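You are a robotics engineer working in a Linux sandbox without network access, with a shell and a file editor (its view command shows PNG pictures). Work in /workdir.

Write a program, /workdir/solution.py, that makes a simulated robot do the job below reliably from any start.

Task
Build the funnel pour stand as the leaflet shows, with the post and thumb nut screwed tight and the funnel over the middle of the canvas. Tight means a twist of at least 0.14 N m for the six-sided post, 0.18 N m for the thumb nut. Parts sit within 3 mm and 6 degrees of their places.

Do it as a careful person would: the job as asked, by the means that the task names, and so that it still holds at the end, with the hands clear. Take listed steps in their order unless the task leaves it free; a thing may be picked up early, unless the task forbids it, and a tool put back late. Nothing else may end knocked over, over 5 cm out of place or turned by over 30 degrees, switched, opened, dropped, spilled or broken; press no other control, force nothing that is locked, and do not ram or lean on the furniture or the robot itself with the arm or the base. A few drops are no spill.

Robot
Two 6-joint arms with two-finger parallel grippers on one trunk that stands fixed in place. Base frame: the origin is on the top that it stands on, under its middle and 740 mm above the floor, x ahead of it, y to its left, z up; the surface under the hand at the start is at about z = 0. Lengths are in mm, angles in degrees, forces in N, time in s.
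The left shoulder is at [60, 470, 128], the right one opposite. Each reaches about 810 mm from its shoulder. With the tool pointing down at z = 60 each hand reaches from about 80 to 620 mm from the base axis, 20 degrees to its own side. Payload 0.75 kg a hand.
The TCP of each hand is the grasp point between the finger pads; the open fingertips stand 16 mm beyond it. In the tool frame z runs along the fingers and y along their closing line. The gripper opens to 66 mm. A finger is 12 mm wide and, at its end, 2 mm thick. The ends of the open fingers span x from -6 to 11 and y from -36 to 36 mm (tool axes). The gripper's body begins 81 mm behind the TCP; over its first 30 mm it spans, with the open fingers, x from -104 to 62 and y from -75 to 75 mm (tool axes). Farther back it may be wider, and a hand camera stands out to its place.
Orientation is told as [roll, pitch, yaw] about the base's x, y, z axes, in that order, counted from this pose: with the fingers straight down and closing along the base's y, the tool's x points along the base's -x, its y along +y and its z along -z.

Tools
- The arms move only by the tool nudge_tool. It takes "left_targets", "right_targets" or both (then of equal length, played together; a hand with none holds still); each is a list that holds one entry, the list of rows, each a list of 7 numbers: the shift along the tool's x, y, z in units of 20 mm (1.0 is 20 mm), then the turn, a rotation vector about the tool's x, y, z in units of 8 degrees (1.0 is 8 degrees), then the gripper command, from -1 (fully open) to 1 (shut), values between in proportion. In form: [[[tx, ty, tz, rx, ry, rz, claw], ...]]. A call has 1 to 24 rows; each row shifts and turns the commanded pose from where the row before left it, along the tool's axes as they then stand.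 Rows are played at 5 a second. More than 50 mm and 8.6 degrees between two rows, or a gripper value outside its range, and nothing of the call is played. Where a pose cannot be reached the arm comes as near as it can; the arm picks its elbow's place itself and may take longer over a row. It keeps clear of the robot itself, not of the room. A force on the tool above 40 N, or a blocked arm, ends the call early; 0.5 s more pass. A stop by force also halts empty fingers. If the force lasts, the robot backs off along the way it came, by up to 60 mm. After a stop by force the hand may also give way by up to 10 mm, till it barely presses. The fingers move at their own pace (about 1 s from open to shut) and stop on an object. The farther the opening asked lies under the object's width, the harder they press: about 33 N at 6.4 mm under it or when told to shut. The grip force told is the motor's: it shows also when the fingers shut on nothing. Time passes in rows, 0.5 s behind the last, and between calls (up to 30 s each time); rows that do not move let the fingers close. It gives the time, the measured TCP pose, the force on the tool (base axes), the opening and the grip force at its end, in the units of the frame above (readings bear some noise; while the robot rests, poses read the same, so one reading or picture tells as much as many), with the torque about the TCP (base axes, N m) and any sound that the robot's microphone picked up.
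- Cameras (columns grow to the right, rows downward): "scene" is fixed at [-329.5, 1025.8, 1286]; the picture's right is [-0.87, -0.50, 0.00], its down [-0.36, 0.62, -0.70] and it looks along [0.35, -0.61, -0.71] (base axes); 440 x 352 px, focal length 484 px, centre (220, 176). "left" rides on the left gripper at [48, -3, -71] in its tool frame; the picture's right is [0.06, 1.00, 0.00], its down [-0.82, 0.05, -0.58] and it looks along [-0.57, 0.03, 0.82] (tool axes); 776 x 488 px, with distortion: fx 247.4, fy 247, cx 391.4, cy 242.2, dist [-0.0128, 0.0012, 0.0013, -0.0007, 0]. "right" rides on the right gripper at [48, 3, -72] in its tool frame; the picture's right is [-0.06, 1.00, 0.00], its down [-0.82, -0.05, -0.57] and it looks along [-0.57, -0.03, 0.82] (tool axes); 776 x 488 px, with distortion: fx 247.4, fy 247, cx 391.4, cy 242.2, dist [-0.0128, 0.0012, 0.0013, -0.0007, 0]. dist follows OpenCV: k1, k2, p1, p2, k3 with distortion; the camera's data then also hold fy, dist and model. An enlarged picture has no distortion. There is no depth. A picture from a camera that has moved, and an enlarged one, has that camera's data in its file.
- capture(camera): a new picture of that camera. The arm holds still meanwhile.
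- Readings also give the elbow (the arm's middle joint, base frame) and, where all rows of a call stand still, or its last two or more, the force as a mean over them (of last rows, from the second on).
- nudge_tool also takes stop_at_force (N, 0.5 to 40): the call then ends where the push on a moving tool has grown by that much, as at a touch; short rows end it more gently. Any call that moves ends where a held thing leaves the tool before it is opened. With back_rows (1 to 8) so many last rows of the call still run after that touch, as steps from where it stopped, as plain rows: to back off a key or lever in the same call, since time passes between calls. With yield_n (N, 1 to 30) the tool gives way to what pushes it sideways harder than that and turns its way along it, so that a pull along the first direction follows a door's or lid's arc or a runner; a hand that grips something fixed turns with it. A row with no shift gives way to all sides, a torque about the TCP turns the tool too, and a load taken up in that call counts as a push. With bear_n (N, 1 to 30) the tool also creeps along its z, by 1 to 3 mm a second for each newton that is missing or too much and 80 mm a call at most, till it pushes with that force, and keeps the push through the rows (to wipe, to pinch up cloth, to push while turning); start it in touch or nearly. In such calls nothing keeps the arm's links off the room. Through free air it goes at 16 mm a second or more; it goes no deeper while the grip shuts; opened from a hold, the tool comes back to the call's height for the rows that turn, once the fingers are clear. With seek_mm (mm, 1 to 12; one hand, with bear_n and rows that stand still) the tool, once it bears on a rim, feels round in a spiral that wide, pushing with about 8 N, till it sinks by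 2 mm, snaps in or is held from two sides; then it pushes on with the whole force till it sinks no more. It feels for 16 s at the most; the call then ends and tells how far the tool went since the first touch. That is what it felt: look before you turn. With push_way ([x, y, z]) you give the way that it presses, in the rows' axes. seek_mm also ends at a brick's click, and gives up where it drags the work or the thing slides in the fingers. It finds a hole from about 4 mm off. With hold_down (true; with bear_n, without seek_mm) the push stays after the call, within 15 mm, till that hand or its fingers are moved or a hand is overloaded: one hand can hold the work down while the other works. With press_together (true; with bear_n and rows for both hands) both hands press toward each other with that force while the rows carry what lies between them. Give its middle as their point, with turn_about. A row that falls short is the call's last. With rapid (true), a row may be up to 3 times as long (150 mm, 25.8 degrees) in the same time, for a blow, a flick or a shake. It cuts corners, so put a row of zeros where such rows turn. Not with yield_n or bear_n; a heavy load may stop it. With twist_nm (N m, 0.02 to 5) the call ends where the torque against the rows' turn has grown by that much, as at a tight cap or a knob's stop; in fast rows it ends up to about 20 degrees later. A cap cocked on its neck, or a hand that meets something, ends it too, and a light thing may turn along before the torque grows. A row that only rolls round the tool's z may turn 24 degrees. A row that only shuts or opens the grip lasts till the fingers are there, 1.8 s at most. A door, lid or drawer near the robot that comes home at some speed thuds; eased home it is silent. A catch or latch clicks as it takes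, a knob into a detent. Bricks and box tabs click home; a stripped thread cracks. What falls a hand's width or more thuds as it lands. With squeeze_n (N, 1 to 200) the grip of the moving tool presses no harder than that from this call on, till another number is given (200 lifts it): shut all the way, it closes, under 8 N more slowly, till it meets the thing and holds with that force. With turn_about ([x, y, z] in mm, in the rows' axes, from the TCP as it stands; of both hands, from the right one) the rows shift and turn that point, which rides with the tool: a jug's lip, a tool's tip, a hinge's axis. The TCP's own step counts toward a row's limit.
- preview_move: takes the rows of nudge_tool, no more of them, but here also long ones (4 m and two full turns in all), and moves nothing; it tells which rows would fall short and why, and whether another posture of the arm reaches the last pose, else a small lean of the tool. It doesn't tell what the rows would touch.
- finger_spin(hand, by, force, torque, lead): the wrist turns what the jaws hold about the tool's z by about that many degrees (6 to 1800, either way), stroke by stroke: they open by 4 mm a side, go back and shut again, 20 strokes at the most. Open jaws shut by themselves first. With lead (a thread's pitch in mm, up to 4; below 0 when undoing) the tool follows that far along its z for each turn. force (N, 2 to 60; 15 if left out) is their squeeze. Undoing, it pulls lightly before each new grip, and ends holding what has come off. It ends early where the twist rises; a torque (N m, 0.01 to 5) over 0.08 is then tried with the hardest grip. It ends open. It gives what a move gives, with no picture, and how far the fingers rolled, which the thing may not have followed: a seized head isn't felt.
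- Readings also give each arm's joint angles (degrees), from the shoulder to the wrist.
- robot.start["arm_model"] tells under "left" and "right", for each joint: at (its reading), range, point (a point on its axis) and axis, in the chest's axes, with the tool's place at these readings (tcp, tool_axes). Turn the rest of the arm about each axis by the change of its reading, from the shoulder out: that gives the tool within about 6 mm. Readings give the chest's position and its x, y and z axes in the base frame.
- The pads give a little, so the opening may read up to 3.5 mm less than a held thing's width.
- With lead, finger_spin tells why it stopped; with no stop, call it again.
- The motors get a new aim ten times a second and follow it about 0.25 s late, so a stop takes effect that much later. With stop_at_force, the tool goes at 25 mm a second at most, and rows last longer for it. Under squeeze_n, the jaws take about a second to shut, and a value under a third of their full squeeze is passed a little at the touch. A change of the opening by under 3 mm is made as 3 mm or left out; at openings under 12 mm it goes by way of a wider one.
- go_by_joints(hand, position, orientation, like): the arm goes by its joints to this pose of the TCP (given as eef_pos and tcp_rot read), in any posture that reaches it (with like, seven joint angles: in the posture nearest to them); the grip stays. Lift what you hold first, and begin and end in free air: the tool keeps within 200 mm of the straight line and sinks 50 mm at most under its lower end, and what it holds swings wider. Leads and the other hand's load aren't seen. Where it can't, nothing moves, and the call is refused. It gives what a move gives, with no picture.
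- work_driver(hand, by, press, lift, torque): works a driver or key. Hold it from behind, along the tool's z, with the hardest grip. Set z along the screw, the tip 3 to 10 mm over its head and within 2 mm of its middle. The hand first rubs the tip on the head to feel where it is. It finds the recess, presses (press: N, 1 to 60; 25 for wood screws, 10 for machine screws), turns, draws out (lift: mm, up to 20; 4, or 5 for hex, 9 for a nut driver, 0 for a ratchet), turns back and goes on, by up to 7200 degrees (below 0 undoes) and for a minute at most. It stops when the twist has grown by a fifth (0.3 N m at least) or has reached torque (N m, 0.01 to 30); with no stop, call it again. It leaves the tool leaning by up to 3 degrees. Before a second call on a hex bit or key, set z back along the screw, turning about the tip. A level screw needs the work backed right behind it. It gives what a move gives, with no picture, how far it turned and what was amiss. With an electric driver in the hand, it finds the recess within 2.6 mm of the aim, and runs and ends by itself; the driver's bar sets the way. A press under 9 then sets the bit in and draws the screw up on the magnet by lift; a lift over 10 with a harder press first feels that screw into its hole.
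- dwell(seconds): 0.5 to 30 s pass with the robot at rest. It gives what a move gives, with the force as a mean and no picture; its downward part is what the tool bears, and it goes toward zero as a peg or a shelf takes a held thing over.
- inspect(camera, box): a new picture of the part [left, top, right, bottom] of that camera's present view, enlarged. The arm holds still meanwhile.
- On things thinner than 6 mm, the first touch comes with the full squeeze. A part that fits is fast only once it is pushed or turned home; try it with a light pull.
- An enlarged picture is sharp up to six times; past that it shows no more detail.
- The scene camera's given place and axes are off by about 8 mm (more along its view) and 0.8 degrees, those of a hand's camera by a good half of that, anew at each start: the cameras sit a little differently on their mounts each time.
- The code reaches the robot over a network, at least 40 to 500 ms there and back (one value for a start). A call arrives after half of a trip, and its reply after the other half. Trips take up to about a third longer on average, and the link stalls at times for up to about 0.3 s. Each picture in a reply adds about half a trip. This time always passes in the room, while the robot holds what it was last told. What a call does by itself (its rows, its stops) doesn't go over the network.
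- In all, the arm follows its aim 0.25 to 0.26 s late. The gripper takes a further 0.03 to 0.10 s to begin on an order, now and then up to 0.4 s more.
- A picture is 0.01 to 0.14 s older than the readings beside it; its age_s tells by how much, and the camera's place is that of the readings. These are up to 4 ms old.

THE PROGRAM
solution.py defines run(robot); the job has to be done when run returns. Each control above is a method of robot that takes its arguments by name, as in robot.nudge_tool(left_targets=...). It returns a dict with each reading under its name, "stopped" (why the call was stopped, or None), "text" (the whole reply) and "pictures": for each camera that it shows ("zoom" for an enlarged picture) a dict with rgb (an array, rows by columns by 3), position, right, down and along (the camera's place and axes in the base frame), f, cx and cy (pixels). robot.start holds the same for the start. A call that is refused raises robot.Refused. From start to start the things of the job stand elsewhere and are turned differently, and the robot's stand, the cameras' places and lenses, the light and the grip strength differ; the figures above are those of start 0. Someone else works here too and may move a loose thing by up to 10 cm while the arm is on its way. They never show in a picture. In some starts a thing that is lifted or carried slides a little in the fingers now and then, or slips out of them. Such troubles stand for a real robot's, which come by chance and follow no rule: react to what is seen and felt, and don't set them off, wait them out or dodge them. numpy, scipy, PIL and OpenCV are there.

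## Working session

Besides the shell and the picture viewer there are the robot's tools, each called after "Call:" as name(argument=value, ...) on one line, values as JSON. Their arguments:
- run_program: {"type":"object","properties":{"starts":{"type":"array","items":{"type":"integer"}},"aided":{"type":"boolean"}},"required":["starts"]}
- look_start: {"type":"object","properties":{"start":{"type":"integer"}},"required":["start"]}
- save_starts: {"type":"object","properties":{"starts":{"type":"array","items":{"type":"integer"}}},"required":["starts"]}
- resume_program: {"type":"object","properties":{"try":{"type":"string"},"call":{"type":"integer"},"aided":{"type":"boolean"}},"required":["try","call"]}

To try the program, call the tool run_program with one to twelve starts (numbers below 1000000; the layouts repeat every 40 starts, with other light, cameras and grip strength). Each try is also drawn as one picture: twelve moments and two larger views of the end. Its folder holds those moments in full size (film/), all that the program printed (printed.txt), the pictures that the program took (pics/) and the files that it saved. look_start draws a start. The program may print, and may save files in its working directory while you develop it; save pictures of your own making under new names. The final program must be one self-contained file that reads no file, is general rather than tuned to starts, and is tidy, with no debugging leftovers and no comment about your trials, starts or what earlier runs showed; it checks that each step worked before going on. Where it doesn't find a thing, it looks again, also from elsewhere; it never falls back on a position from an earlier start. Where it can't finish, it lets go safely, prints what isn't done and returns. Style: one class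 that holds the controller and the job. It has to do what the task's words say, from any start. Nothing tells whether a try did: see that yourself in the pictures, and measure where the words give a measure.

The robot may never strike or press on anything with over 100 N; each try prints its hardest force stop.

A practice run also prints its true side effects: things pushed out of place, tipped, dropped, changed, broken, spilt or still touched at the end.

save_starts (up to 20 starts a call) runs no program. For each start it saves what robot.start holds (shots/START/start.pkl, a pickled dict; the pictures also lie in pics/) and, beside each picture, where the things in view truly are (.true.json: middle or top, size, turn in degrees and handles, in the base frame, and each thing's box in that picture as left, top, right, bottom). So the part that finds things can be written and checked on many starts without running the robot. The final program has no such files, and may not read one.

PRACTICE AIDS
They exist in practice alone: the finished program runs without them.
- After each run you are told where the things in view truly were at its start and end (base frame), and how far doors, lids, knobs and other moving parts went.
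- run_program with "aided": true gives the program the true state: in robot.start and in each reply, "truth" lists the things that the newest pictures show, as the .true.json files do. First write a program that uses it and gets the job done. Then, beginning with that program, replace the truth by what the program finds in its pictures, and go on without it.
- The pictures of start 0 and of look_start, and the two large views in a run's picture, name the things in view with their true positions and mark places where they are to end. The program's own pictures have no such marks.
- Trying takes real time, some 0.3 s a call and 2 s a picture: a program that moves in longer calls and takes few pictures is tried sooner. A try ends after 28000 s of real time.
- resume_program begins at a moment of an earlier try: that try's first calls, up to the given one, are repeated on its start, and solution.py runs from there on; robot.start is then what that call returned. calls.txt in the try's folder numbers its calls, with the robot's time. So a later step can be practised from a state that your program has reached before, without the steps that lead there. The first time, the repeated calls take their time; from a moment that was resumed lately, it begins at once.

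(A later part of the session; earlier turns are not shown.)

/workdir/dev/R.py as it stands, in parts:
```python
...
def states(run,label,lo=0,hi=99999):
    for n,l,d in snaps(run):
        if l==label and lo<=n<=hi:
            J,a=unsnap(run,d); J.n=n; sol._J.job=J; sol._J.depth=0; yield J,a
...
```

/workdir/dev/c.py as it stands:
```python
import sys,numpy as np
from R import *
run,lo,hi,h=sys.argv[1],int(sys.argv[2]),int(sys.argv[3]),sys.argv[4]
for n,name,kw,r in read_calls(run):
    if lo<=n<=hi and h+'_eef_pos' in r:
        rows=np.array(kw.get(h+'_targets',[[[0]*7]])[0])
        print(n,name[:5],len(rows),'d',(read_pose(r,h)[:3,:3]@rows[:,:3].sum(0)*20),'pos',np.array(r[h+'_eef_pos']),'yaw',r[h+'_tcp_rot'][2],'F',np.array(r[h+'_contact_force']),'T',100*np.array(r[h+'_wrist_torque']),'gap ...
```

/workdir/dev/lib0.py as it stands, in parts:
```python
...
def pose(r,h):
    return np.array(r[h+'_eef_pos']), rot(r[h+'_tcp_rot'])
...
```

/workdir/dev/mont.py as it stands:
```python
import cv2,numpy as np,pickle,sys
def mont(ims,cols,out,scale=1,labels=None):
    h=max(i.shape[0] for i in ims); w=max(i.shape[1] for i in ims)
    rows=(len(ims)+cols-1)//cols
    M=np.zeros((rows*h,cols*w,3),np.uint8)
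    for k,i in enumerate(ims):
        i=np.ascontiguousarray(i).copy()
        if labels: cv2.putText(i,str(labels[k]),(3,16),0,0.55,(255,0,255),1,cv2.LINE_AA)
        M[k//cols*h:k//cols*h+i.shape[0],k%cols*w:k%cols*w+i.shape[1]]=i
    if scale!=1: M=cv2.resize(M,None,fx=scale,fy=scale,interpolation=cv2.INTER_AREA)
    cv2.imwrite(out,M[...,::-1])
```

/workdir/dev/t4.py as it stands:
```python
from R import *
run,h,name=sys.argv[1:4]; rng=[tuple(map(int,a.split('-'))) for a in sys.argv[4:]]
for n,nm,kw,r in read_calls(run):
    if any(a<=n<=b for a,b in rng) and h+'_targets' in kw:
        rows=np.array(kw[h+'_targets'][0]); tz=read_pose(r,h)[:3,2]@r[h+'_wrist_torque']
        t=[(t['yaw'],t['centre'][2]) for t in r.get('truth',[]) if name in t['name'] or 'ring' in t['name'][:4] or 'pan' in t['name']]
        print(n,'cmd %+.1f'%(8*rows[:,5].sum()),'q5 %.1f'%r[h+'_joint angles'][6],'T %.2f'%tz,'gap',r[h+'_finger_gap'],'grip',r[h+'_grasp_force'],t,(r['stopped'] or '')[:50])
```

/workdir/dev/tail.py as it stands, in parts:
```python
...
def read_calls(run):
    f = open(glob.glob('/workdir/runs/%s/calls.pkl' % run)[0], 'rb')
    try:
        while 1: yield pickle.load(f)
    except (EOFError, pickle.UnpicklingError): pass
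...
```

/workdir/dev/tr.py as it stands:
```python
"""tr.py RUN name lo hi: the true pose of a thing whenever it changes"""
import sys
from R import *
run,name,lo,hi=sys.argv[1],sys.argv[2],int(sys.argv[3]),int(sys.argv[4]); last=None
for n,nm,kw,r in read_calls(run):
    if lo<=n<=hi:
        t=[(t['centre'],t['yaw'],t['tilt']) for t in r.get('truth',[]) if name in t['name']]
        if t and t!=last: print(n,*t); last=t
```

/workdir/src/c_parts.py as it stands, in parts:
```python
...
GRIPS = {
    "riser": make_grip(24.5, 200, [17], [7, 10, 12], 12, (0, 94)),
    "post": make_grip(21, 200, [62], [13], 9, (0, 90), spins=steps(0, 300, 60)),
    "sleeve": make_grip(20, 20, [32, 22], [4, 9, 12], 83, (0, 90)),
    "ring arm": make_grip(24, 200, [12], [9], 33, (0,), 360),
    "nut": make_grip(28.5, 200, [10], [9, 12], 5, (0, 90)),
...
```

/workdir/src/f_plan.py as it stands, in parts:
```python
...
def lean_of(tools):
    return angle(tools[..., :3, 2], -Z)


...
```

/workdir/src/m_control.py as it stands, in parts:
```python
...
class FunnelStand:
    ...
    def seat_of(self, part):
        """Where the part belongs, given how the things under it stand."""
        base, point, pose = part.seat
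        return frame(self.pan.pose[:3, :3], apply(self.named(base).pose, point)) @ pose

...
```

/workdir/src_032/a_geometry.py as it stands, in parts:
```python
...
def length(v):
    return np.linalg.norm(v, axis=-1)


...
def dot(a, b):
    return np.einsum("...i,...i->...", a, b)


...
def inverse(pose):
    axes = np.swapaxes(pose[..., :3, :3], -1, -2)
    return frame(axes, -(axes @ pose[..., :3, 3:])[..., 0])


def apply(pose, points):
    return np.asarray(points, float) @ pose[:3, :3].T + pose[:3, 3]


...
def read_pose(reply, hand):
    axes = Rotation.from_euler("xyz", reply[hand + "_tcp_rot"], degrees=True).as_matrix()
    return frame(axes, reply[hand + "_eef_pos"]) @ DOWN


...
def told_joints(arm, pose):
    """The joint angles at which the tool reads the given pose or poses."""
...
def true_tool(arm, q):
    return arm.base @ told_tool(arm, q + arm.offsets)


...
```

```bash
cd /workdir/dev; python3 c.py 033_start44 646 670 right | cut -c1-170; python3 t4.py 033_start44 right nut 664-668 686-735 | cut -c1-130
```

```text
647 nudge 2 d [ 2.4  2.8 -3.8] pos [182.4   6.8 196.4] yaw -157.9 F [-0.4 -4.9  0.4] T [ 7.  6. -2.] gap 29.2 
648 nudge 2 d [-1.4 -1.4 -2.4] pos [181.6   5.5 192.1] yaw -158.0 F [ -2.7 -12.1  -3.4] T [4. 0. 5.] gap 29.2 
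649 nudge 3 d [-0.7 -0.8  6.2] pos [181.1   7.3 189.2] yaw -158.0 F [ 4.2 17.8  3.4] T [-28.  -3.  -3.] gap 29.2 
650 nudge 2 d [ 0.9 -0.5 -1.5] pos [181.5   7.2 187.3] yaw -158.1 F [ 3.  10.1 -0.8] T [-9. 15.  5.] gap 29.2 
651 nudge 2 d [ 0.1 -0.3 -1.5] pos [181.5   7.2 185.9] yaw -158.1 F [ 5.1 19.   3.8] T [-15.  13.   2.] gap 29.2 
652 nudge 2 d [ 0.1 -0.3 -1.5] pos [181.5   6.8 183.7] yaw -158.1 F [ 5.9 20.8  4.3] T [-24.  17.   3.] gap 29.2 
653 nudge 2 d [ 0.1 -0.  -1.5] pos [181.6   7.3 183.2] yaw -158.1 F [ 6.2 19.5  4.7] T [-23.  12.   3.] gap 29.2 
654 nudge 2 d [ 0.  -0.4 -1.5] pos [181.5   6.9 180.3] yaw -158.1 F [ 6.3 20.7  4.1] T [-15.  18.   7.] gap 29.2 
655 nudge 2 d [ 0.1 -0.1 -1.5] pos [181.7   6.8 180.5] yaw -158.1 F [ 3.6 12.5  1.7] T [-17.  17.   2.] gap 29.2 
656 nudge 2 d [-0.2 -0.  -1.4] pos [181.7   6.7 178.6] yaw -158.1 F [ 5.1 21.7  4.1] T [-25.  15.   3.] gap 29.2 
657 nudge 2 d [-0.1  0.  -1.4] pos [181.7   6.9 178.6] yaw -158.1 F [ 5.2 20.1  6.3] T [-28.  17.   5.] gap 29.2 
658 nudge 2 d [-0.1 -0.1 -1.3] pos [181.7   7.  178.6] yaw -158.1 F [ 4.8 19.   6.2] T [-26.  16.   4.] gap 29.2 
659 nudge 2 d [-0.1 -0.2 -1.4] pos [181.6   6.8 178.6] yaw -158.1 F [ 4.6 19.7  6.8] T [-25.  16.   1.] gap 29.2 
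660 nudge 2 d [-0.1 -0.1 -1.5] pos [181.6   6.7 178.6] yaw -158.1 F [ 3.7 14.8  4.1] T [-25.  19.   4.] gap 29.2 
661 nudge 2 d [-0.1 -0.1 -1.4] pos [181.6   6.6 178.5] yaw -158.1 F [ 5.7 17.5  8.4] T [-24.  17.   1.] gap 29.2 
662 nudge 3 d [0. 0. 0.] pos [180.4   6.2 172.9] yaw -158.0 F [-1.5 -8.7 -5.7] T [36. -3.  1.] gap 29.2 stopped in row 3 (right hand): it sank and bears again, or is held
663 nudge 2 d [0.7 1.4 5.8] pos [180.2   7.  177.7] yaw -158.3 F [ -3.6 -13.6  -6.9] T [ 24. -20.   2.] gap 29.2 
664 nudge 3 d [0. 0. 0.] pos [181.2   7.2 157. ] yaw -159.0 F [ 4.5 15.1  8.5] T [-22.  10.   0.] gap 23.8 stopped in row 3 (right hand): it sank and bears again, or is h
665 nudge 24 d [0. 0. 0.] pos [181.4   6.6 155.9] yaw -64.5 F [1.6 5.4 2. ] T [-3. 14.  3.] gap 23.6 
666 nudge 2 d [0.1 0.5 4.1] pos [181.4   6.4 155.9] yaw -64.9 F [-1.9 -9.6 -9. ] T [30. -4.  3.] gap 23.6 
667 nudge 2 d [0. 0. 0.] pos [181.1   6.6 156.2] yaw -64.9 F [ 0.2  5.2 -0.2] T [-18.  -6.  -2.] gap 66.1 
668 nudge 7 d [-1.   0.8 47.2] pos [180.4   6.8 209.3] yaw -64.7 F [ -5.  -16.7  -6.7] T [ 25. -13.  -6.] gap 66.1 
669 nudge 16 d [ 185.4 -238.4   46.8] pos [ 193.4 -345.   259.3] yaw 0.7 F [5.4 5.2 4.6] T [  4. -23.  -5.] gap 66.1 
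670 nudge 1 d [0. 0. 0.] pos [ 193.1 -345.3  258.9] yaw 0.7 F [3.6 5.6 3.8] T [  4. -17.  -5.] gap 66.1 
664 cmd +0.0 q5 -125.9 T 0.01 gap 23.8 grip 25.8 [(96.0, 11.0), (102.0, 134.0), (43.0, 161.0)] stopped in row 3 (right hand): it s
665 cmd +265.9 q5 139.5 T -0.03 gap 23.6 grip 26.4 [(96.0, 11.0), (-164.0, 134.0), (138.0, 160.0)] 
666 cmd -0.0 q5 139.8 T -0.04 gap 23.6 grip 26.1 [(96.0, 11.0), (-164.0, 134.0), (137.0, 160.0)] 
667 cmd +0.0 q5 139.8 T 0.03 gap 66.1 grip 0.0 [(96.0, 11.0), (-165.0, 134.0), (137.0, 160.0)] 
668 cmd -0.5 q5 140.0 T 0.05 gap 66.1 grip 0.1 [(96.0, 11.0), (-165.0, 134.0), (137.0, 160.0)] 
686 cmd +0.0 q5 -111.0 T -0.04 gap 28.3 grip 25.9 [(96.0, 11.0), (-165.0, 134.0), (140.0, 160.0)] 
687 cmd +225.0 q5 113.5 T -0.08 gap 28.3 grip 25.8 [(96.0, 11.0), (-165.0, 133.0), (-84.0, 159.0)] 
688 cmd +0.0 q5 113.6 T -0.02 gap 48.2 grip 0.1 [(96.0, 11.0), (-165.0, 133.0), (-84.0, 159.0)] 
689 cmd -0.0 q5 113.9 T -0.02 gap 48.2 grip 0.0 [(96.0, 11.0), (-165.0, 133.0), (-84.0, 159.0)] 
690 cmd -225.0 q5 -110.7 T 0.03 gap 48.2 grip 0.0 [(96.0, 11.0), (-165.0, 133.0), (-84.0, 159.0)] 
691 cmd -0.0 q5 -110.8 T 0.04 gap 48.2 grip 0.1 [(96.0, 11.0), (-165.0, 133.0), (-84.0, 159.0)] 
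692 cmd +0.4 q5 -111.1 T 0.00 gap 48.2 grip 0.1 [(96.0, 11.0), (-165.0, 133.0), (-84.0, 159.0)] 
693 cmd -0.1 q5 -110.9 T 0.01 gap 48.2 grip 0.0 [(96.0, 11.0), (-165.0, 133.0), (-84.0, 159.0)] 
694 cmd +0.0 q5 -110.6 T -0.04 gap 48.2 grip 0.1 [(96.0, 11.0), (-165.0, 133.0), (-84.0, 159.0)] 
695 cmd +0.0 q5 -110.5 T -0.07 gap 28.1 grip 25.4 [(96.0, 11.0), (-165.0, 133.0), (-77.0, 159.0)] 
696 cmd +225.0 q5 114.0 T -0.09 gap 27.0 grip 26.2 [(95.0, 11.0), (-167.0, 133.0), (75.0, 159.0)] 
697 cmd +0.0 q5 114.1 T 0.01 gap 48.1 grip 0.1 [(95.0, 11.0), (-167.0, 133.0), (75.0, 159.0)] 
698 cmd -0.0 q5 114.3 T -0.01 gap 48.1 grip 0.0 [(95.0, 11.0), (-167.0, 133.0), (75.0, 159.0)] 
699 cmd -225.0 q5 -110.2 T 0.02 gap 48.1 grip 0.0 [(95.0, 11.0), (-167.0, 133.0), (75.0, 159.0)] 
700 cmd -0.0 q5 -111.2 T -0.00 gap 48.1 grip 0.0 [(95.0, 11.0), (-167.0, 133.0), (75.0, 159.0)] 
701 cmd +0.7 q5 -110.3 T -0.03 gap 48.1 grip 0.1 [(95.0, 11.0), (-167.0, 133.0), (75.0, 159.0)] 
702 cmd -0.4 q5 -110.3 T 0.05 gap 48.1 grip 0.1 [(95.0, 11.0), (-167.0, 133.0), (75.0, 159.0)] 
703 cmd +0.2 q5 -110.3 T -0.02 gap 48.1 grip 0.0 [(95.0, 11.0), (-167.0, 133.0), (75.0, 159.0)] 
704 cmd +0.0 q5 -110.3 T 0.05 gap 27.0 grip 26.3 [(95.0, 11.0), (-167.0, 133.0), (74.0, 159.0)] 
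705 cmd +225.0 q5 114.0 T -0.07 gap 27.0 grip 26.1 [(95.0, 11.0), (-167.0, 133.0), (-149.0, 158.0)] 
706 cmd +0.0 q5 114.1 T 0.01 gap 48.1 grip 0.1 [(95.0, 11.0), (-167.0, 133.0), (-149.0, 158.0)] 
707 cmd -0.0 q5 114.7 T -0.01 gap 48.1 grip 0.0 [(95.0, 11.0), (-167.0, 133.0), (-149.0, 158.0)] 
708 cmd -225.0 q5 -110.3 T -0.00 gap 48.1 grip 0.1 [(95.0, 11.0), (-167.0, 133.0), (-149.0, 158.0)] 
709 cmd -0.0 q5 -110.3 T 0.00 gap 48.1 grip 0.1 [(95.0, 11.0), (-167.0, 133.0), (-149.0, 158.0)] 
710 cmd +0.2 q5 -110.4 T 0.04 gap 48.1 grip 0.0 [(95.0, 11.0), (-167.0, 133.0), (-149.0, 158.0)] 
711 cmd +0.1 q5 -110.5 T -0.00 gap 48.1 grip 0.0 [(95.0, 11.0), (-167.0, 133.0), (-149.0, 158.0)] 
712 cmd -0.1 q5 -110.2 T 0.01 gap 48.1 grip 0.1 [(95.0, 11.0), (-167.0, 133.0), (-149.0, 158.0)] 
713 cmd +0.0 q5 -110.1 T 0.01 gap 27.0 grip 26.0 [(95.0, 11.0), (-167.0, 133.0), (-150.0, 158.0)] 
714 cmd +225.0 q5 114.3 T -0.04 gap 27.0 grip 25.7 [(96.0, 11.0), (-166.0, 133.0), (-13.0, 157.0)] 
715 cmd +0.0 q5 114.6 T 0.01 gap 48.1 grip 0.1 [(96.0, 11.0), (-166.0, 133.0), (-13.0, 157.0)] 
716 cmd -0.0 q5 114.6 T -0.00 gap 48.1 grip 0.1 [(96.0, 11.0), (-166.0, 133.0), (-13.0, 157.0)] 
717 cmd -225.0 q5 -109.7 T -0.02 gap 48.1 grip 0.1 [(96.0, 11.0), (-166.0, 133.0), (-13.0, 157.0)] 
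718 cmd +0.2 q5 -110.0 T 0.01 gap 48.1 grip 0.0 [(96.0, 11.0), (-166.0, 133.0), (-13.0, 157.0)] 
719 cmd +0.2 q5 -109.7 T -0.03 gap 48.1 grip 0.1 [(96.0, 11.0), (-166.0, 133.0), (-13.0, 157.0)] 
720 cmd +0.5 q5 -109.6 T 0.00 gap 48.1 grip 0.1 [(96.0, 11.0), (-166.0, 133.0), (-13.0, 157.0)] 
721 cmd -0.2 q5 -109.7 T 0.03 gap 48.1 grip 0.0 [(96.0, 11.0), (-166.0, 133.0), (-13.0, 157.0)] 
722 cmd +0.0 q5 -109.8 T -0.00 gap 26.3 grip 25.3 [(96.0, 11.0), (-166.0, 133.0), (-13.0, 157.0)] 
723 cmd +225.0 q5 114.8 T -0.15 gap 26.3 grip 25.6 [(95.0, 11.0), (-167.0, 133.0), (127.0, 156.0)] 
724 cmd +0.0 q5 114.9 T -0.01 gap 48.2 grip 0.0 [(95.0, 11.0), (-167.0, 133.0), (127.0, 156.0)] 
725 cmd -0.0 q5 115.1 T -0.02 gap 48.2 grip 0.0 [(95.0, 11.0), (-167.0, 133.0), (127.0, 156.0)] 
726 cmd -225.0 q5 -109.6 T -0.00 gap 48.2 grip 0.0 [(95.0, 11.0), (-167.0, 133.0), (146.0, 156.0)] 
727 cmd +0.3 q5 -109.6 T -0.02 gap 48.2 grip 0.1 [(95.0, 11.0), (-167.0, 133.0), (146.0, 156.0)] 
728 cmd +0.0 q5 -109.4 T 0.00 gap 48.2 grip 0.0 [(95.0, 11.0), (-167.0, 133.0), (146.0, 156.0)] 
729 cmd +0.1 q5 -109.2 T 0.01 gap 48.2 grip 0.0 [(95.0, 11.0), (-167.0, 133.0), (146.0, 156.0)] 
730 cmd -0.2 q5 -109.2 T 0.02 gap 48.2 grip 0.1 [(95.0, 11.0), (-167.0, 133.0), (146.0, 156.0)] 
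731 cmd +0.0 q5 -109.1 T 0.00 gap 25.7 grip 26.0 [(95.0, 11.0), (-167.0, 133.0), (146.0, 156.0)] 
732 cmd +225.0 q5 -44.9 T -0.00 gap 0.0 grip 20.9 [(93.0, 11.0), (-170.0, 133.0), (160.0, 157.0)] stopped in row 7 (right hand): t
733 cmd -0.0 q5 -44.9 T -0.02 gap 0.0 grip 20.5 [(93.0, 11.0), (-170.0, 133.0), (160.0, 157.0)] 
734 cmd +0.0 q5 -44.9 T 0.01 gap 66.1 grip 0.1 [(93.0, 11.0), (-170.0, 133.0), (155.0, 157.0)] 
735 cmd -0.5 q5 -45.0 T 0.02 gap 66.1 grip 0.1 [(93.0, 11.0), (-170.0, 133.0), (155.0, 157.0)] 
```

```bash
cd /workdir/dev; python3 c.py 033_start46 60 100 left | cut -c1-170 | head -18; python3 c.py 033_start46 86 100 right | cut -c1-170; python3 tr.py 033_start46 pan 50 110
```

```text
60 nudge 2 d [0. 0. 0.] pos [270.6 -41.1  67.9] yaw -84.8 F [-6.3 19.3 -2.1] T [-28. -17.  -1.] gap 24.2 
61 nudge 3 d [ -2.8   0.8 -26.4] pos [268.4 -43.4  45.6] yaw -84.3 F [-0.3  1.7  3.6] T [23. 16.  3.] gap 24.2 
62 nudge 2 d [ 2.5  0.9 15.5] pos [268.1 -42.1  43.5] yaw -84.8 F [  9.  -22.9  -1.2] T [ 5. -3.  1.] gap 24.2 
63 nudge 5 d [ -1.4   3.8 -36. ] pos [267.  -40.1  22.8] yaw -84.7 F [ 0.1 -0.2  3.9] T [32.  1. -2.] gap 24.2 
64 nudge 2 d [ 1.3 -2.1  4.1] pos [267.4 -39.2  23.2] yaw -85.0 F [-6.4 15.2 -1.3] T [-34.  -6.   2.] gap 24.2 
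65 nudge 2 d [ 0.2 -2.   1.1] pos [268.7 -41.4  25.9] yaw -84.7 F [-5.9 18.   0.3] T [-32.  -4.  -6.] gap 24.2 
66 nudge 2 d [0. 0. 0.] pos [268.3 -42.1  25.3] yaw -84.9 F [ 1.8 -5.1  4.3] T [31. 26.  0.] gap 3.9 
67 nudge 5 d [-18.7  -1.2  29.5] pos [266.9 -38.   25.7] yaw -86.1 F [-4.5 11.4 -0.9] T [-19. -21. -12.] gap 3.9 stopped in row 5 (left hand): the force on the tool passe
68 nudge 5 d [-17.9  -7.2  30.4] pos [266.7 -37.8  25.8] yaw -86.4 F [-2.1  7.9 -2. ] T [-14. -15.  -3.] gap 3.9 stopped in row 5 (left hand): the force on the tool passe
69 nudge 5 d [-18.8  -4.6  27.3] pos [265.6 -35.2  25.9] yaw -87.0 F [-5.5 13.8 -3.1] T [-17.  -7. -10.] gap 3.9 stopped in row 5 (left hand): the force on the tool passe
70 nudge 5 d [-19.8  -2.7  24.5] pos [264.1 -31.9  26.1] yaw -87.9 F [-1.5  2.3  2.6] T [-10.  -9. -10.] gap 3.9 stopped in row 5 (left hand): the force on the tool passe
71 nudge 5 d [-20.9  -1.   21.7] pos [262.3 -26.8  25.9] yaw -89.0 F [ 16.  -28.8 -13.2] T [  1.  20. -12.] gap 3.9 
72 nudge 5 d [-20.8   2.4   2.6] pos [253.6 -17.9  26.8] yaw -90.4 F [ 17.8 -27.1 -15.9] T [ -2. -15. -33.] gap 3.9 
73 nudge 5 d [-22.4   3.7  -0.5] pos [238.8 -13.3  27.4] yaw -90.9 F [ 18.1 -22.8 -16.3] T [-26. -25. -27.] gap 3.9 
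74 nudge 5 d [-22.6   3.3  -0.8] pos [221.   -9.5  28.1] yaw -91.4 F [ 17.3 -22.5 -15.6] T [-32. -32.   1.] gap 3.9 
75 nudge 5 d [-22.7   3.   -1.4] pos [202.5  -5.2  28.7] yaw -92.8 F [ 18.1 -20.3 -14.2] T [ -6. -30.  25.] gap 3.9 
76 nudge 5 d [-12.9   1.6  -1.3] pos [143.7 -15.4  38.6] yaw -100.7 F [-1.5  5.6 -1.5] T [-30. -12.  -2.] gap 0.0 stopped in row 5 (left hand): the held thing left the to
77 nudge 2 d [ 0.2 -1.5  4. ] pos [143.8 -16.4  38.7] yaw -100.6 F [ 0.8 -8.9 -1. ] T [29. -4. -2.] gap 0.0 
86 nudge 1 d [0. 0. 0.] pos [403.6 -46.8  70.9] yaw 89.8 F [-2.1 -0.7  4.3] T [-19.  19.   0.] gap 65.9 
87 nudge 2 d [0. 0. 0.] pos [403.8 -46.4  69.9] yaw 90.3 F [2.3 3.  4.2] T [-29.  12.   2.] gap 24.2 
88 nudge 4 d [  0.8  -1.7 -26.3] pos [404.7 -46.3  44.8] yaw 89.9 F [0.8 2.  4.8] T [-32.   5.   2.] gap 24.2 
89 nudge 5 d [  0.6  -1.2 -19.8] pos [404.9 -46.2  26.2] yaw 89.6 F [0.1 3.1 4.7] T [-18.  22.   1.] gap 24.2 
90 nudge 2 d [0. 0. 0.] pos [404.6 -45.5  24.6] yaw 89.7 F [4.6 5.3 5.4] T [-36.  10.  -2.] gap 3.9 
91 nudge 5 d [-18.4   8.6  31.1] pos [399.1 -54.6  24.8] yaw 86.9 F [5.1 6.2 2.8] T [-24.  11.   3.] gap 3.9 stopped in row 5 (right hand): the force on the tool passed i
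92 nudge 5 d [-16.6  11.2  26.8] pos [396.6 -58.7  25. ] yaw 85.3 F [ 26.2  24.3 -14. ] T [-18.  40.  24.] gap 3.9 
93 nudge 5 d [-19.7   5.9   4.8] pos [393.5 -63.1  25.2] yaw 84.2 F [ -9.6 -12.1  -3.7] T [32. -6.  1.] gap 3.9 stopped in row 5 (right hand): the force on the tool passe
94 nudge 5 d [-20.2   8.8  20.1] pos [389.1 -68.6  25.2] yaw 82.3 F [ 21.6  18.4 -12.7] T [-12.  38.  11.] gap 3.9 
95 nudge 5 d [-22.    6.    1.2] pos [382.3 -75.8  25.7] yaw 80.0 F [ 24.7  14.3 -12.9] T [-16.  45.   2.] gap 3.9 
96 nudge 5 d [-23.1   7.2  -0.1] pos [367.3 -75.3  26.2] yaw 79.0 F [ 24.2  11.6 -15.7] T [ 27. -20.   1.] gap 3.9 
97 nudge 5 d [-23.4   7.8  -0.1] pos [343.2 -68.   26.8] yaw 78.9 F [ 23.   12.1 -13.6] T [-32.  14.  -7.] gap 3.9 
98 nudge 5 d [-23.6   7.3   0.1] pos [320.6 -57.6  27.7] yaw 79.8 F [ 21.6  14.1 -12.5] T [-32.  -7.   7.] gap 3.9 
99 nudge 5 d [-6.5 -0.3 -0.2] pos [309.  -55.   28.1] yaw 79.8 F [ 19.   11.9 -14.2] T [ -9. -28. -12.] gap 3.9 
100 nudge 2 d [ 35.7 -20.1  -1.2] pos [308.7 -54.9  28.2] yaw 79.7 F [  5.4   8.6 -12.1] T [-26.   9.  -7.] gap 3.9 
50 ([374.0, -49.0, 11.0], -84.0, 0)
67 ([373.0, -46.0, 11.0], -85.0, 0)
69 ([372.0, -45.0, 11.0], -85.0, 0)
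70 ([370.0, -44.0, 11.0], -86.0, 0)
71 ([368.0, -41.0, 11.0], -88.0, 0)
72 ([358.0, -35.0, 11.0], -89.0, 0)
73 ([343.0, -31.0, 11.0], -89.0, 0)
74 ([325.0, -27.0, 11.0], -89.0, 0)
75 ([306.0, -24.0, 11.0], -90.0, 0)
76 ([297.0, -24.0, 11.0], -90.0, 0)
91 ([293.0, -29.0, 11.0], -93.0, 0)
92 ([291.0, -30.0, 11.0], -94.0, 0)
93 ([288.0, -32.0, 11.0], -96.0, 0)
94 ([285.0, -35.0, 11.0], -97.0, 0)
95 ([280.0, -38.0, 11.0], -100.0, 0)
96 ([266.0, -35.0, 11.0], -101.0, 0)
97 ([242.0, -28.0, 11.0], -101.0, 0)
98 ([218.0, -19.0, 11.0], -100.0, 0)
99 ([207.0, -16.0, 11.0], -100.0, 0)
100 ([206.0, -16.0, 11.0], -100.0, 0)
```

```bash
cd /workdir/dev; cat > y2.py <<'E'
from R import *
import glob,os
for run in sorted(map(os.path.basename,glob.glob('/workdir/runs/03[23]_*'))):
    calls={n:(nm,kw,r) for n,nm,kw,r in read_calls(run) if n<220}
    for J,(a,k) in states(run,'shove',0,200):
        if len(a)<3: continue
        arm=a[0].arm; out=[]; on=False
        for n in range(J.n,J.n+30):
            if n not in calls: break
            nm,kw,r=calls[n]
            if arm.hand+'_eef_pos' not in r: continue
            g=r[arm.hand+'_finger_gap']
            if g<8:
                on=True; T=true_tool(arm,told_joints(arm,read_pose(r,arm.hand)))
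                out.append('%.1f/%.0f%s'%(apply(T,16*Z)[2],length(np.array(r[arm.hand+'_contact_force'])),'!' if 'limit' in str(r['stopped']) else 'X' if g<1 else ''))
            elif on: break
        loc=inverse(J.pan.pose)@a[0].tool; way=inverse(J.pan.pose)[:3,:3]@(a[0].move@a[0].tool-a[0].tool)[:3,3]
        print(run[4:],J.n,arm.hand[0],'r%.0f'%length((a[0].tool[:3,3]-arm.shoulder)[:2]),loc[:2,3].round(),way[:2].round(),'lean%.0f'%lean_of(a[0].tool),' '.join(out))
E
python3 y2.py
```

```text
start1 57 l r514 [  20. -109.] [  8. -90.] lean0 9.1/7 8.9/34 9.1/30 9.1/29 9.6/28 10.3/31 11.0/27 11.2/30 11.7/9
start1 78 l r522 [-50. 109.] [ 25. -55.] lean0 9.0/7 9.0/32 9.0/32 9.3/25 9.6/30 10.3/31 11.6/21 12.1/14
start1 98 l r409 [-109.  -10.] [-12.  14.] lean0 9.2/6 11.7/31 11.9/32 12.0/29 11.8/16
start18 57 r r415 [-108.  -50.] [-32. -33.] lean0 11.6/6 12.0/31 13.3/30 13.2/29 13.1/29 13.2/12
start24 57 l r420 [-109.   60.] [ 28. -71.] lean0 9.6/8 10.1/27 10.5/25 11.2/24 12.0/24 12.8/22 12.4/11
start24 79 l r349 [-109.  -20.] [ 10. -14.] lean0 10.1/12 12.2/15 11.3/19 11.7/16 11.2/6
start24 96 r r546 [ -0. 108.] [ 0. 10.] lean0 8.7/17 9.2/28 9.4/18 13.0/26 11.6/25 11.1/17 11.4/18 11.6/13
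start36 67 l r391 [ 90. 108.] [-15.  34.] lean0 8.8/5 13.9/15 14.2/15 14.1/11 13.7/8
start39 57 l r572 [-23. 109.] [ 27. -86.] lean15 14.7/20 14.6/28 14.7/34 14.9/31 15.1/27 19.5/8X 19.5/33X 19.6/32X 19.9/15X 19.9/17X 20.0/7X 20.0/11X 20.1/18X 19.9/17X 20.0/6X 19.9/10X
start39 96 l r524 [-10. 108.] [ 54. -71.] lean0 8.0/6 8.2/27 8.2/23 8.5/24 9.2/24 9.7/26 10.6/27 10.4/7
start44 57 l r442 [108. -40.] [ 9. 30.] lean0 8.9/4 10.1/28 11.5/26 12.0/22 11.8/12
start45 57 l r489 [ 70. 109.] [69. 48.] lean0 10.5/13 10.5/33 10.8/32 10.8/34 11.5/28 11.9/28 12.2/29 12.4/11
start46 57 l r554 [ -20. -108.] [-45. -78.] lean0 11.0/7 11.4/12! 11.5/8! 11.7/15! 11.9/4! 11.7/35 12.4/36 13.0/33 13.6/32 14.2/31 24.5/6X 24.7/9X
start46 84 r r546 [ 20. 109.] [ 11. -93.] lean0 8.8/9 9.0/9! 9.3/38 9.5/16! 9.5/31 10.1/31 10.6/31 11.2/29 12.0/29 12.4/27 12.5/16
start47 57 l r563 [ -10. -108.] [-11. -89.] lean0 10.0/10 10.3/39 10.4/38 11.0/28 11.5/31 12.1/33 12.6/34 13.2/24 13.4/27
start47 81 r r476 [ 20. 109.] [ -6. -35.] lean0 9.5/12 9.7/28 10.1/28 10.7/25 11.4/22 11.3/11
start48 57 l r505 [109. -20.] [82.  3.] lean0 9.1/12 9.5/33 9.6/24 9.9/30 10.2/28 10.4/28 11.1/27 10.7/4
start49 57 l r487 [ -10. -108.] [  3. -90.] lean0 8.8/6 8.9/31 9.7/33 10.2/30 10.9/26 11.1/24 12.0/28 12.2/12
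start49 76 l r517 [-40. 109.] [ 39. -63.] lean0 8.7/10 11.0/17 11.5/15 11.8/19 14.0/23 13.0/11 12.7/16 11.5/14
start50 57 l r469 [  20. -108.] [ 27. -86.] lean0 8.8/13 9.2/25 9.5/27 10.3/25 10.6/28 11.0/30 11.4/27 11.7/9
start50 80 l r515 [-30. 109.] [ 11. -90.] lean0 8.6/10 8.9/31 9.1/30 9.4/30 10.1/28 10.5/30 11.3/33 11.2/15
start50 101 l r478 [-20. 108.] [  3. -15.] lean0 8.9/6 8.9/29 9.0/32 9.2/31 10.3/30 10.5/11
start51 57 l r548 [-50. 108.] [ 36. -83.] lean0 10.0/10 10.0/31 10.3/35 10.4/33 10.5/32 11.0/35 11.5/35 11.8/33 12.0/16
```

```bash
cd /workdir/dev; python3 c.py 032_start0 404 413 right | cut -c1-170; echo; python3 c.py 032_start0 340 347 right | cut -c1-170; echo;  python3 c.py 033_start50 545 556 right | cut -c1-170; python3 - <<'E'
from R import *
for n,nm,kw,r in read_calls('033_start44'):
    if n in (662,664): print(n,r['text'][-600:])
E
```

```text
404 nudge 2 d [0. 0. 0.] pos [209.7 -70.2  84.2] yaw -75.2 F [1.3 3.  4.2] T [-30.   5.   4.] gap 33.3 
405 nudge 24 d [0. 0. 0.] pos [210.5 -71.5  83.6] yaw 164.0 F [-1.2 -6.2  0.5] T [13. -4.  3.] gap 33.3 
406 nudge 2 d [-2.4  0.7  8.6] pos [209.7 -70.9  84.4] yaw 164.3 F [ 5.1 10.8 -1.5] T [-15.   3.   4.] gap 33.3 
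407 nudge 2 d [0. 0. 0.] pos [209.8 -70.4  84.5] yaw 164.3 F [ 6.4 13.6 -0.4] T [-59.  23.   2.] gap 23.1 
408 nudge 24 d [0. 0. 0.] pos [208.6 -71.8  84.8] yaw 43.0 F [-0.2 -0.3  0.8] T [-17.  28.  -1.] gap 20.5 stopped in row 14 (right hand): the torque grew by the amount as
409 nudge 2 d [0.5 1.2 3.2] pos [208.6 -71.8  84.8] yaw 43.5 F [-2.3 -5.7 -1.4] T [ 32. -14.   3.] gap 20.5 
410 nudge 8 d [0. 0. 0.] pos [208.2 -71.8  84.9] yaw 35.9 F [-0.4 -0.1  1.1] T [ 7. 44. -7.] gap 21.4 stopped in row 3 (right hand): the torque grew by the amount asked; 
411 nudge 2 d [0.5 1.2 3.2] pos [208.2 -72.   85. ] yaw 36.5 F [ 2.1  4.2 -0.2] T [-42.  54.   6.] gap 21.1 
412 nudge 2 d [0. 0. 0.] pos [208.5 -71.8  85.1] yaw 36.1 F [ 1.5  3.1 -1.8] T [-15.  18.  -1.] gap 33.3 
413 nudge 7 d [ 0.5  0.9 57.5] pos [208.9 -71.  136.5] yaw 36.5 F [ 0.3  1.8 -7.3] T [24.  1.  0.] gap 33.3 

340 nudge 2 d [ 1.2 -0.1 -1.5] pos [208.4 -67.8 103.2] yaw -179.5 F [0.4 1.4 4. ] T [-32.   4.   1.] gap 20.5 
341 nudge 2 d [ 0.6 -0.3 -1.5] pos [207.9 -67.6 103.1] yaw -179.5 F [1.4 4.3 8. ] T [-38.  26.  -2.] gap 20.5 
342 nudge 2 d [ 0.5 -0.3 -1.5] pos [208.3 -67.4 102.7] yaw -179.4 F [1.1 4.  9.7] T [-45.  18.  -8.] gap 20.5 
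343 nudge 3 d [0. 0. 0.] pos [210.  -70.5  92.1] yaw -179.3 F [ 0.4 -0.3  1. ] T [-4. 14.  2.] gap 20.5 stopped in row 3 (right hand): it sank and bears again, or is held
344 nudge 2 d [0.5 3.4 3.8] pos [210.3 -69.9  94.7] yaw -179.6 F [ -4.4 -11.9  -4.1] T [29. -1. -8.] gap 20.5 
345 nudge 24 d [0. 0. 0.] pos [210.8 -69.6  94.7] yaw -73.1 F [-1.2 -4.9 -2.4] T [-1.  9. -1.] gap 20.5 
346 nudge 2 d [0.4 0.5 4.6] pos [210.7 -69.6  94.8] yaw -73.2 F [-1.6 -4.7 -6. ] T [  9. -17.   2.] gap 20.5 
347 nudge 2 d [0. 0. 0.] pos [210.4 -67.6  95.1] yaw -73.2 F [ 1.1  2.6 -3.7] T [-14.  -5.   6.] gap 33.3 

545 nudge 2 d [-0.1 -0.1 -1.4] pos [269.1  25.  190.4] yaw 6.7 F [1.9 2.5 3.6] T [-32. -22. -19.] gap 18.9 
546 nudge 2 d [ 0.9  0.6 -1.2] pos [269.   24.8 189.2] yaw 10.7 F [-4.8 -3.2  2.6] T [-22. -19. -20.] gap 18.9 
547 nudge 6 d [ -1.    1.4 -12. ] pos [270.2  26.1 179. ] yaw -9.8 F [-1.6 -4.   5.2] T [-35. -19. -17.] gap 18.9 
548 nudge 6 d [ -0.8   0.1 -11.8] pos [270.3  27.  178.6] yaw -47.8 F [-0.5 -4.1 11.9] T [-31.  -4. -18.] gap 18.9 
549 nudge 3 d [0. 0. 0.] pos [268.   28.3 170.6] yaw -27.0 F [-2.6 -4.6  0.9] T [ -9.   4. -32.] gap 18.7 stopped in row 3 (right hand): it sank and bears again, or is he
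550 nudge 5 d [ 0.1  0.6 -8.8] pos [267.8  28.1 170. ] yaw -34.1 F [ 0.8 -5.3  3.5] T [20. 36. 29.] gap 18.7 
551 nudge 3 d [0. 0. 0.] pos [268.3  27.6 163.8] yaw -68.8 F [-2.7 -3.9  0.6] T [-14.   2. -35.] gap 18.7 stopped in row 3 (right hand): it sank and bears again, or is he
552 nudge 6 d [ 0.4  0.7 -8.6] pos [267.9  27.4 162.9] yaw -76.7 F [ 2.4 -2.2  5.7] T [14. 21. 41.] gap 18.7 
553 nudge 3 d [0. 0. 0.] pos [268.   27.1 152.5] yaw -96.1 F [-1.3 -2.7  0.1] T [-10.   0. -31.] gap 18.2 stopped in row 3 (right hand): it sank and bears again, or is he
554 nudge 12 d [-0.2  0.5 71.7] pos [267.3  26.5 212.9] yaw -108.8 F [ 1.8  0.6 -7.1] T [28. 18. 24.] gap 18.0 
555 dwell 1 d [0. 0. 0.] pos [267.4  26.5 213.4] yaw -110.0 F [ 2.3  1.7 -7.7] T [24. 21. 23.] gap 18.0 
662 force: [-1.5, -8.7, -5.7]
right_mean force: [2.81, 11.01, 9.27]
right_wrist_torque: [0.36, -0.03, 0.01]
right_finger_gap: 29.2
right_grasp_force: 25.8
right_joint angles: [75.2, 26.6, 0.0, 62.8, 1.4, 89.6, -126.7]
right_elbow: [107.7, -288.9, 369.9]
right joints allow a turn about the tool's z of: [300.0, -40.0]
the right tool went since the first touch: [-1.3, -0.4, -5.6]
chest position: [-0.0, 0.2, 127.9]
chest axes: [[1.0, 0.0, 0.0], [0.0, 1.0, 0.0], [0.0, 0.0, 1.0]]
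stopped in row 3 (right hand): it sank and bears again, or is held from two sides; the commanded pose is now the measured one
664 tact_force: [4.5, 15.1, 8.5]
right_mean force: [-0.5, -4.42, 9.96]
right_wrist_torque: [-0.22, 0.1, 0.0]
right_finger_gap: 23.8
right_grasp_force: 25.8
right_joint angles: [75.1, 28.3, 0.0, 63.1, 1.5, 89.3, -125.9]
right_elbow: [110.1, -282.0, 364.2]
right joints allow a turn about the tool's z of: [300.0, -50.0]
the right tool went since the first touch: [0.6, 0.1, -16.4]
chest position: [-0.0, 0.2, 127.9]
chest axes: [[1.0, 0.0, 0.0], [0.0, 1.0, 0.0], [0.0, 0.0, 1.0]]
stopped in row 3 (right hand): it sank and bears again, or is held from two sides; the commanded pose is now the measured one
```

```bash
cd /workdir/dev; cat > y3.py <<'E'
from R import *
import glob,os,sys
for run in sys.argv[1:]:
  calls={n:(nm,kw,r) for n,nm,kw,r in read_calls(run)}
  for J,(a,k) in states(run,'tighten'):
    part=a[0]; home=J.seat_of(part); out=[]; prev={}
    for n in range(J.n+1,J.n+200):
        if n not in calls or calls[n][0]=='dwell': break
        nm,kw,r=calls[n]
        for arm in J.arms:
            if arm.hand+'_targets' not in kw: continue
            rows=np.array(kw[arm.hand+'_targets'][0]); g=r[arm.hand+'_finger_gap']
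            if rows[0,6]==1 and rows[:,5].sum()>0:
                T=true_tool(arm,told_joints(arm,read_pose(r,arm.hand)))
                tz=[t['centre'][2] for t in r['truth'] if part.name in t['name']]
                tw=-dot(r[arm.hand+'_wrist_torque'],T[:3,2])
                out.append('%.1f,%.1f,%.1f g%.1f z%s T%.0f%s'%(*((T[:3,3]-home[:3,3])-GRIPS[part.name].plain[:3,3]),g,'%d'%tz[0] if tz else '',100*tw,'!' if r['stopped'] else '') if len(rows)>4 or not out else 'T%.0f'%(100*tw))
    print(run[4:],J.n,part.name,'home z %.1f pan z %.1f'%(home[2,3],J.pan.pose[2,3]),' | '.join(out))
E
python3 y3.py 033_start{44,45,47,48,49,51}
```

```text
start44 438 post home z 8.0 pan z 0.3 -1.0,1.1,2.8 g20.3 z88 T3 | -1.3,1.3,2.3 g20.3 z87 T2 | -1.2,1.5,1.0 g20.3 z86 T-1 | -1.5,1.0,3.3 g20.3 z85 T3 | -1.3,0.4,2.6 g20.3 z84 T3 | -1.2,0.6,3.0 g20.3 z84 T29 | 1.4,-0.3,-0.3 g21.1 z84 T-7! | T26 | T28 | T42
start44 677 nut home z 149.4 pan z 1.1 -5.4,1.2,4.2 g28.3 z159 T10 | -8.6,5.8,3.9 g27.0 z159 T11 | -8.8,5.6,2.1 g27.0 z158 T9 | -10.8,3.1,2.4 g27.0 z157 T3 | -14.9,6.7,2.5 g26.3 z156 T14 | 5.1,-3.1,0.7 g0.0 z157 T-1!
start44 748 nut home z 146.8 pan z -1.3 -1.0,1.3,2.8 g29.0 z156 T4 | 1.0,0.8,0.4 g27.0 z155 T3 | -2.6,-0.6,1.6 g27.0 z154 T6 | -0.9,0.6,1.3 g27.2 z154 T-8! | T12 | T33
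start45 456 post home z 7.0 pan z -0.4 -1.6,0.2,3.4 g20.4 z87 T7 | -1.7,0.5,4.2 g20.4 z86 T2 | -1.3,-1.0,2.5 g20.4 z85 T2 | -1.2,-0.0,2.3 g20.4 z84 T6 | -1.8,0.2,0.2 g20.6 z84 T1! | T30
start45 659 nut home z 148.8 pan z 0.6 -1.2,1.1,5.0 g26.9 z159 T4 | -2.2,-0.3,4.3 g26.9 z159 T1 | -4.6,-0.6,4.5 g26.9 z158 T11 | -5.5,-0.6,3.3 g26.9 z157 T4 | -5.8,-0.0,2.0 g26.9 z156 T6 | -9.5,2.6,1.4 g26.9 z156 T7 | -6.5,2.8,-2.2 g27.1 z155 T6 | -6.0,2.7,-0.7 g26.9 z154 T5 | -5.8,2.2,4.7 g26.9 z154 T-17! | T4 | T31
start45 765 nut home z 147.6 pan z -0.4 0.8,-0.4,-0.6 g27.1 z154 T5 | T17 | T17 | T20 | T29
start47 424 post home z 8.1 pan z -0.4 -0.4,-0.3,2.3 g20.4 z87 T9 | -0.3,-0.5,2.7 g20.4 z86 T4 | -0.3,-0.5,2.7 g20.4 z85 T2 | -0.3,-1.3,1.6 g20.4 z84 T2 | -0.6,-1.0,3.5 g20.4 z84 T3! | T30
start47 635 nut home z 145.9 pan z -0.7 -0.3,-0.3,7.1 g26.9 z159 T0 | -0.7,-0.1,7.3 g26.9 z159 T5 | 0.0,-1.4,4.2 g26.9 z158 T-1 | -0.8,-0.5,4.9 g26.9 z157 T7 | -1.0,-0.7,3.1 g26.9 z156 T4 | -0.6,-1.0,5.1 g26.9 z156 T7 | -0.9,-0.2,2.6 g26.9 z155 T6 | -0.5,-0.5,2.5 g26.9 z154 T6 | 0.0,-1.4,0.2 g26.9 z154 T-17! | T6 | T26 | T29 | T30
start47 740 nut home z 145.1 pan z -1.3 -0.0,-0.2,-3.6 g26.9 z154 T20 | T25 | T28 | T29 | T25 | T31
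start48 430 post home z 6.8 pan z -1.2 0.0,2.3,4.5 g20.3 z87 T2 | 0.4,0.3,5.1 g20.3 z86 T9 | 0.4,0.6,3.5 g20.3 z85 T1 | -0.7,0.9,2.1 g20.3 z84 T-2 | -0.9,1.7,0.9 g20.7 z84 T-3! | T31
start48 643 nut home z 147.0 pan z -1.2 0.0,-0.2,5.1 g28.9 z159 T3 | -3.2,1.0,6.8 g26.9 z159 T3 | -0.3,-0.3,6.1 g26.9 z158 T9 | -0.3,0.1,4.2 g26.9 z157 T5 | -0.0,0.0,0.4 g26.9 z156 T8 | -0.5,-0.1,0.8 g26.9 z156 T0 | -1.1,0.2,1.7 g26.9 z155 T5 | -0.0,0.1,0.1 g26.9 z154 T8 | -0.1,-0.6,1.8 g26.9 z154 T-30! | T-2 | T29 | T30
start48 747 nut home z 147.0 pan z -0.9 -0.8,0.5,-0.1 g26.9 z154 T17 | T25 | T29
start49 467 post home z 8.9 pan z 0.3 -0.8,-0.3,3.5 g20.5 z87 T-2 | -0.9,0.3,4.6 g20.5 z86 T5 | -0.5,-0.7,0.8 g20.5 z85 T5 | -0.7,0.1,0.9 g20.5 z84 T2 | -0.2,-1.3,0.7 g20.5 z84 T-7! | T29
start49 812 nut home z 145.4 pan z -0.5 -0.8,0.7,8.2 g28.1 z160 T4 | 1.6,-0.5,6.9 g28.8 z159 T2 | 1.5,-2.3,6.3 g28.8 z159 T4 | 1.7,-3.0,4.3 g28.8 z158 T1 | -0.8,-1.5,3.8 g28.1 z157 T6 | 1.0,-2.2,3.8 g28.1 z156 T4 | 0.6,-2.7,1.9 g27.4 z156 T9 | 1.5,-2.6,1.8 g27.4 z155 T3 | -0.4,-1.8,3.5 g27.4 z154 T8 | 1.9,-1.8,-0.3 g27.4 z154 T-25! | T10 | T25 | T33
start49 930 nut home z 145.2 pan z -0.8 -0.1,0.4,1.4 g27.0 z154 T22 | T24 | T27 | T35
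start49 965 nut home z 145.2 pan z -0.9 -0.3,0.0,0.6 g27.0 z154 T27 | T28 | T27 | T35
start51 413 post home z 8.8 pan z 0.7 0.5,-0.7,1.8 g20.4 z87 T5 | 0.6,-1.4,1.7 g20.4 z86 T7 | 0.5,-0.4,0.1 g20.4 z85 T1 | 0.4,-0.6,-0.3 g20.4 z84 T4 | 0.6,-0.9,-1.0 g20.4 z84 T-3! | T28 | T36
start51 616 nut home z 147.5 pan z -0.1 -2.6,0.8,6.1 g26.9 z159 T3 | -2.0,0.6,5.1 g26.9 z159 T5 | -1.7,0.2,2.6 g26.9 z158 T3 | -3.1,0.2,5.1 g26.9 z157 T7 | -2.2,0.6,2.3 g26.9 z156 T7 | -2.5,0.3,3.9 g26.9 z155 T4 | -1.9,-0.2,3.0 g26.9 z155 T3 | -2.6,0.5,0.1 g26.9 z154 T8 | -1.3,-1.2,-0.4 g26.9 z154 T-23! | T8 | T33
start51 724 nut home z 147.1 pan z -0.4 -1.1,-0.1,2.2 g26.9 z154 T20 | T22 | T26 | T23 | T26 | T30
start51 760 nut home z 146.9 pan z -0.5 -1.5,0.7,1.5 g26.9 z154 T26 | T29 | T31
start51 807 nut home z 146.9 pan z -0.5 -0.9,0.5,0.7 g26.9 z154 T27 | T29 | T29 | T30
start51 842 nut home z 146.9 pan z -0.5 0.2,1.2,-1.6 g26.9 z154 T29
start51 874 nut home z 147.0 pan z -0.4 -1.1,0.5,-0.2 g27.1 z154 T21 | T27 | T28 | T31
start51 1009 nut home z 147.0 pan z -0.4 -0.7,0.5,1.0 g28.3 z154 T24 | T28 | T22 | T25 | T25 | T28 | T29
start51 1045 nut home z 147.0 pan z -0.3 0.0,0.9,0.1 g27.6 z154 T29
```

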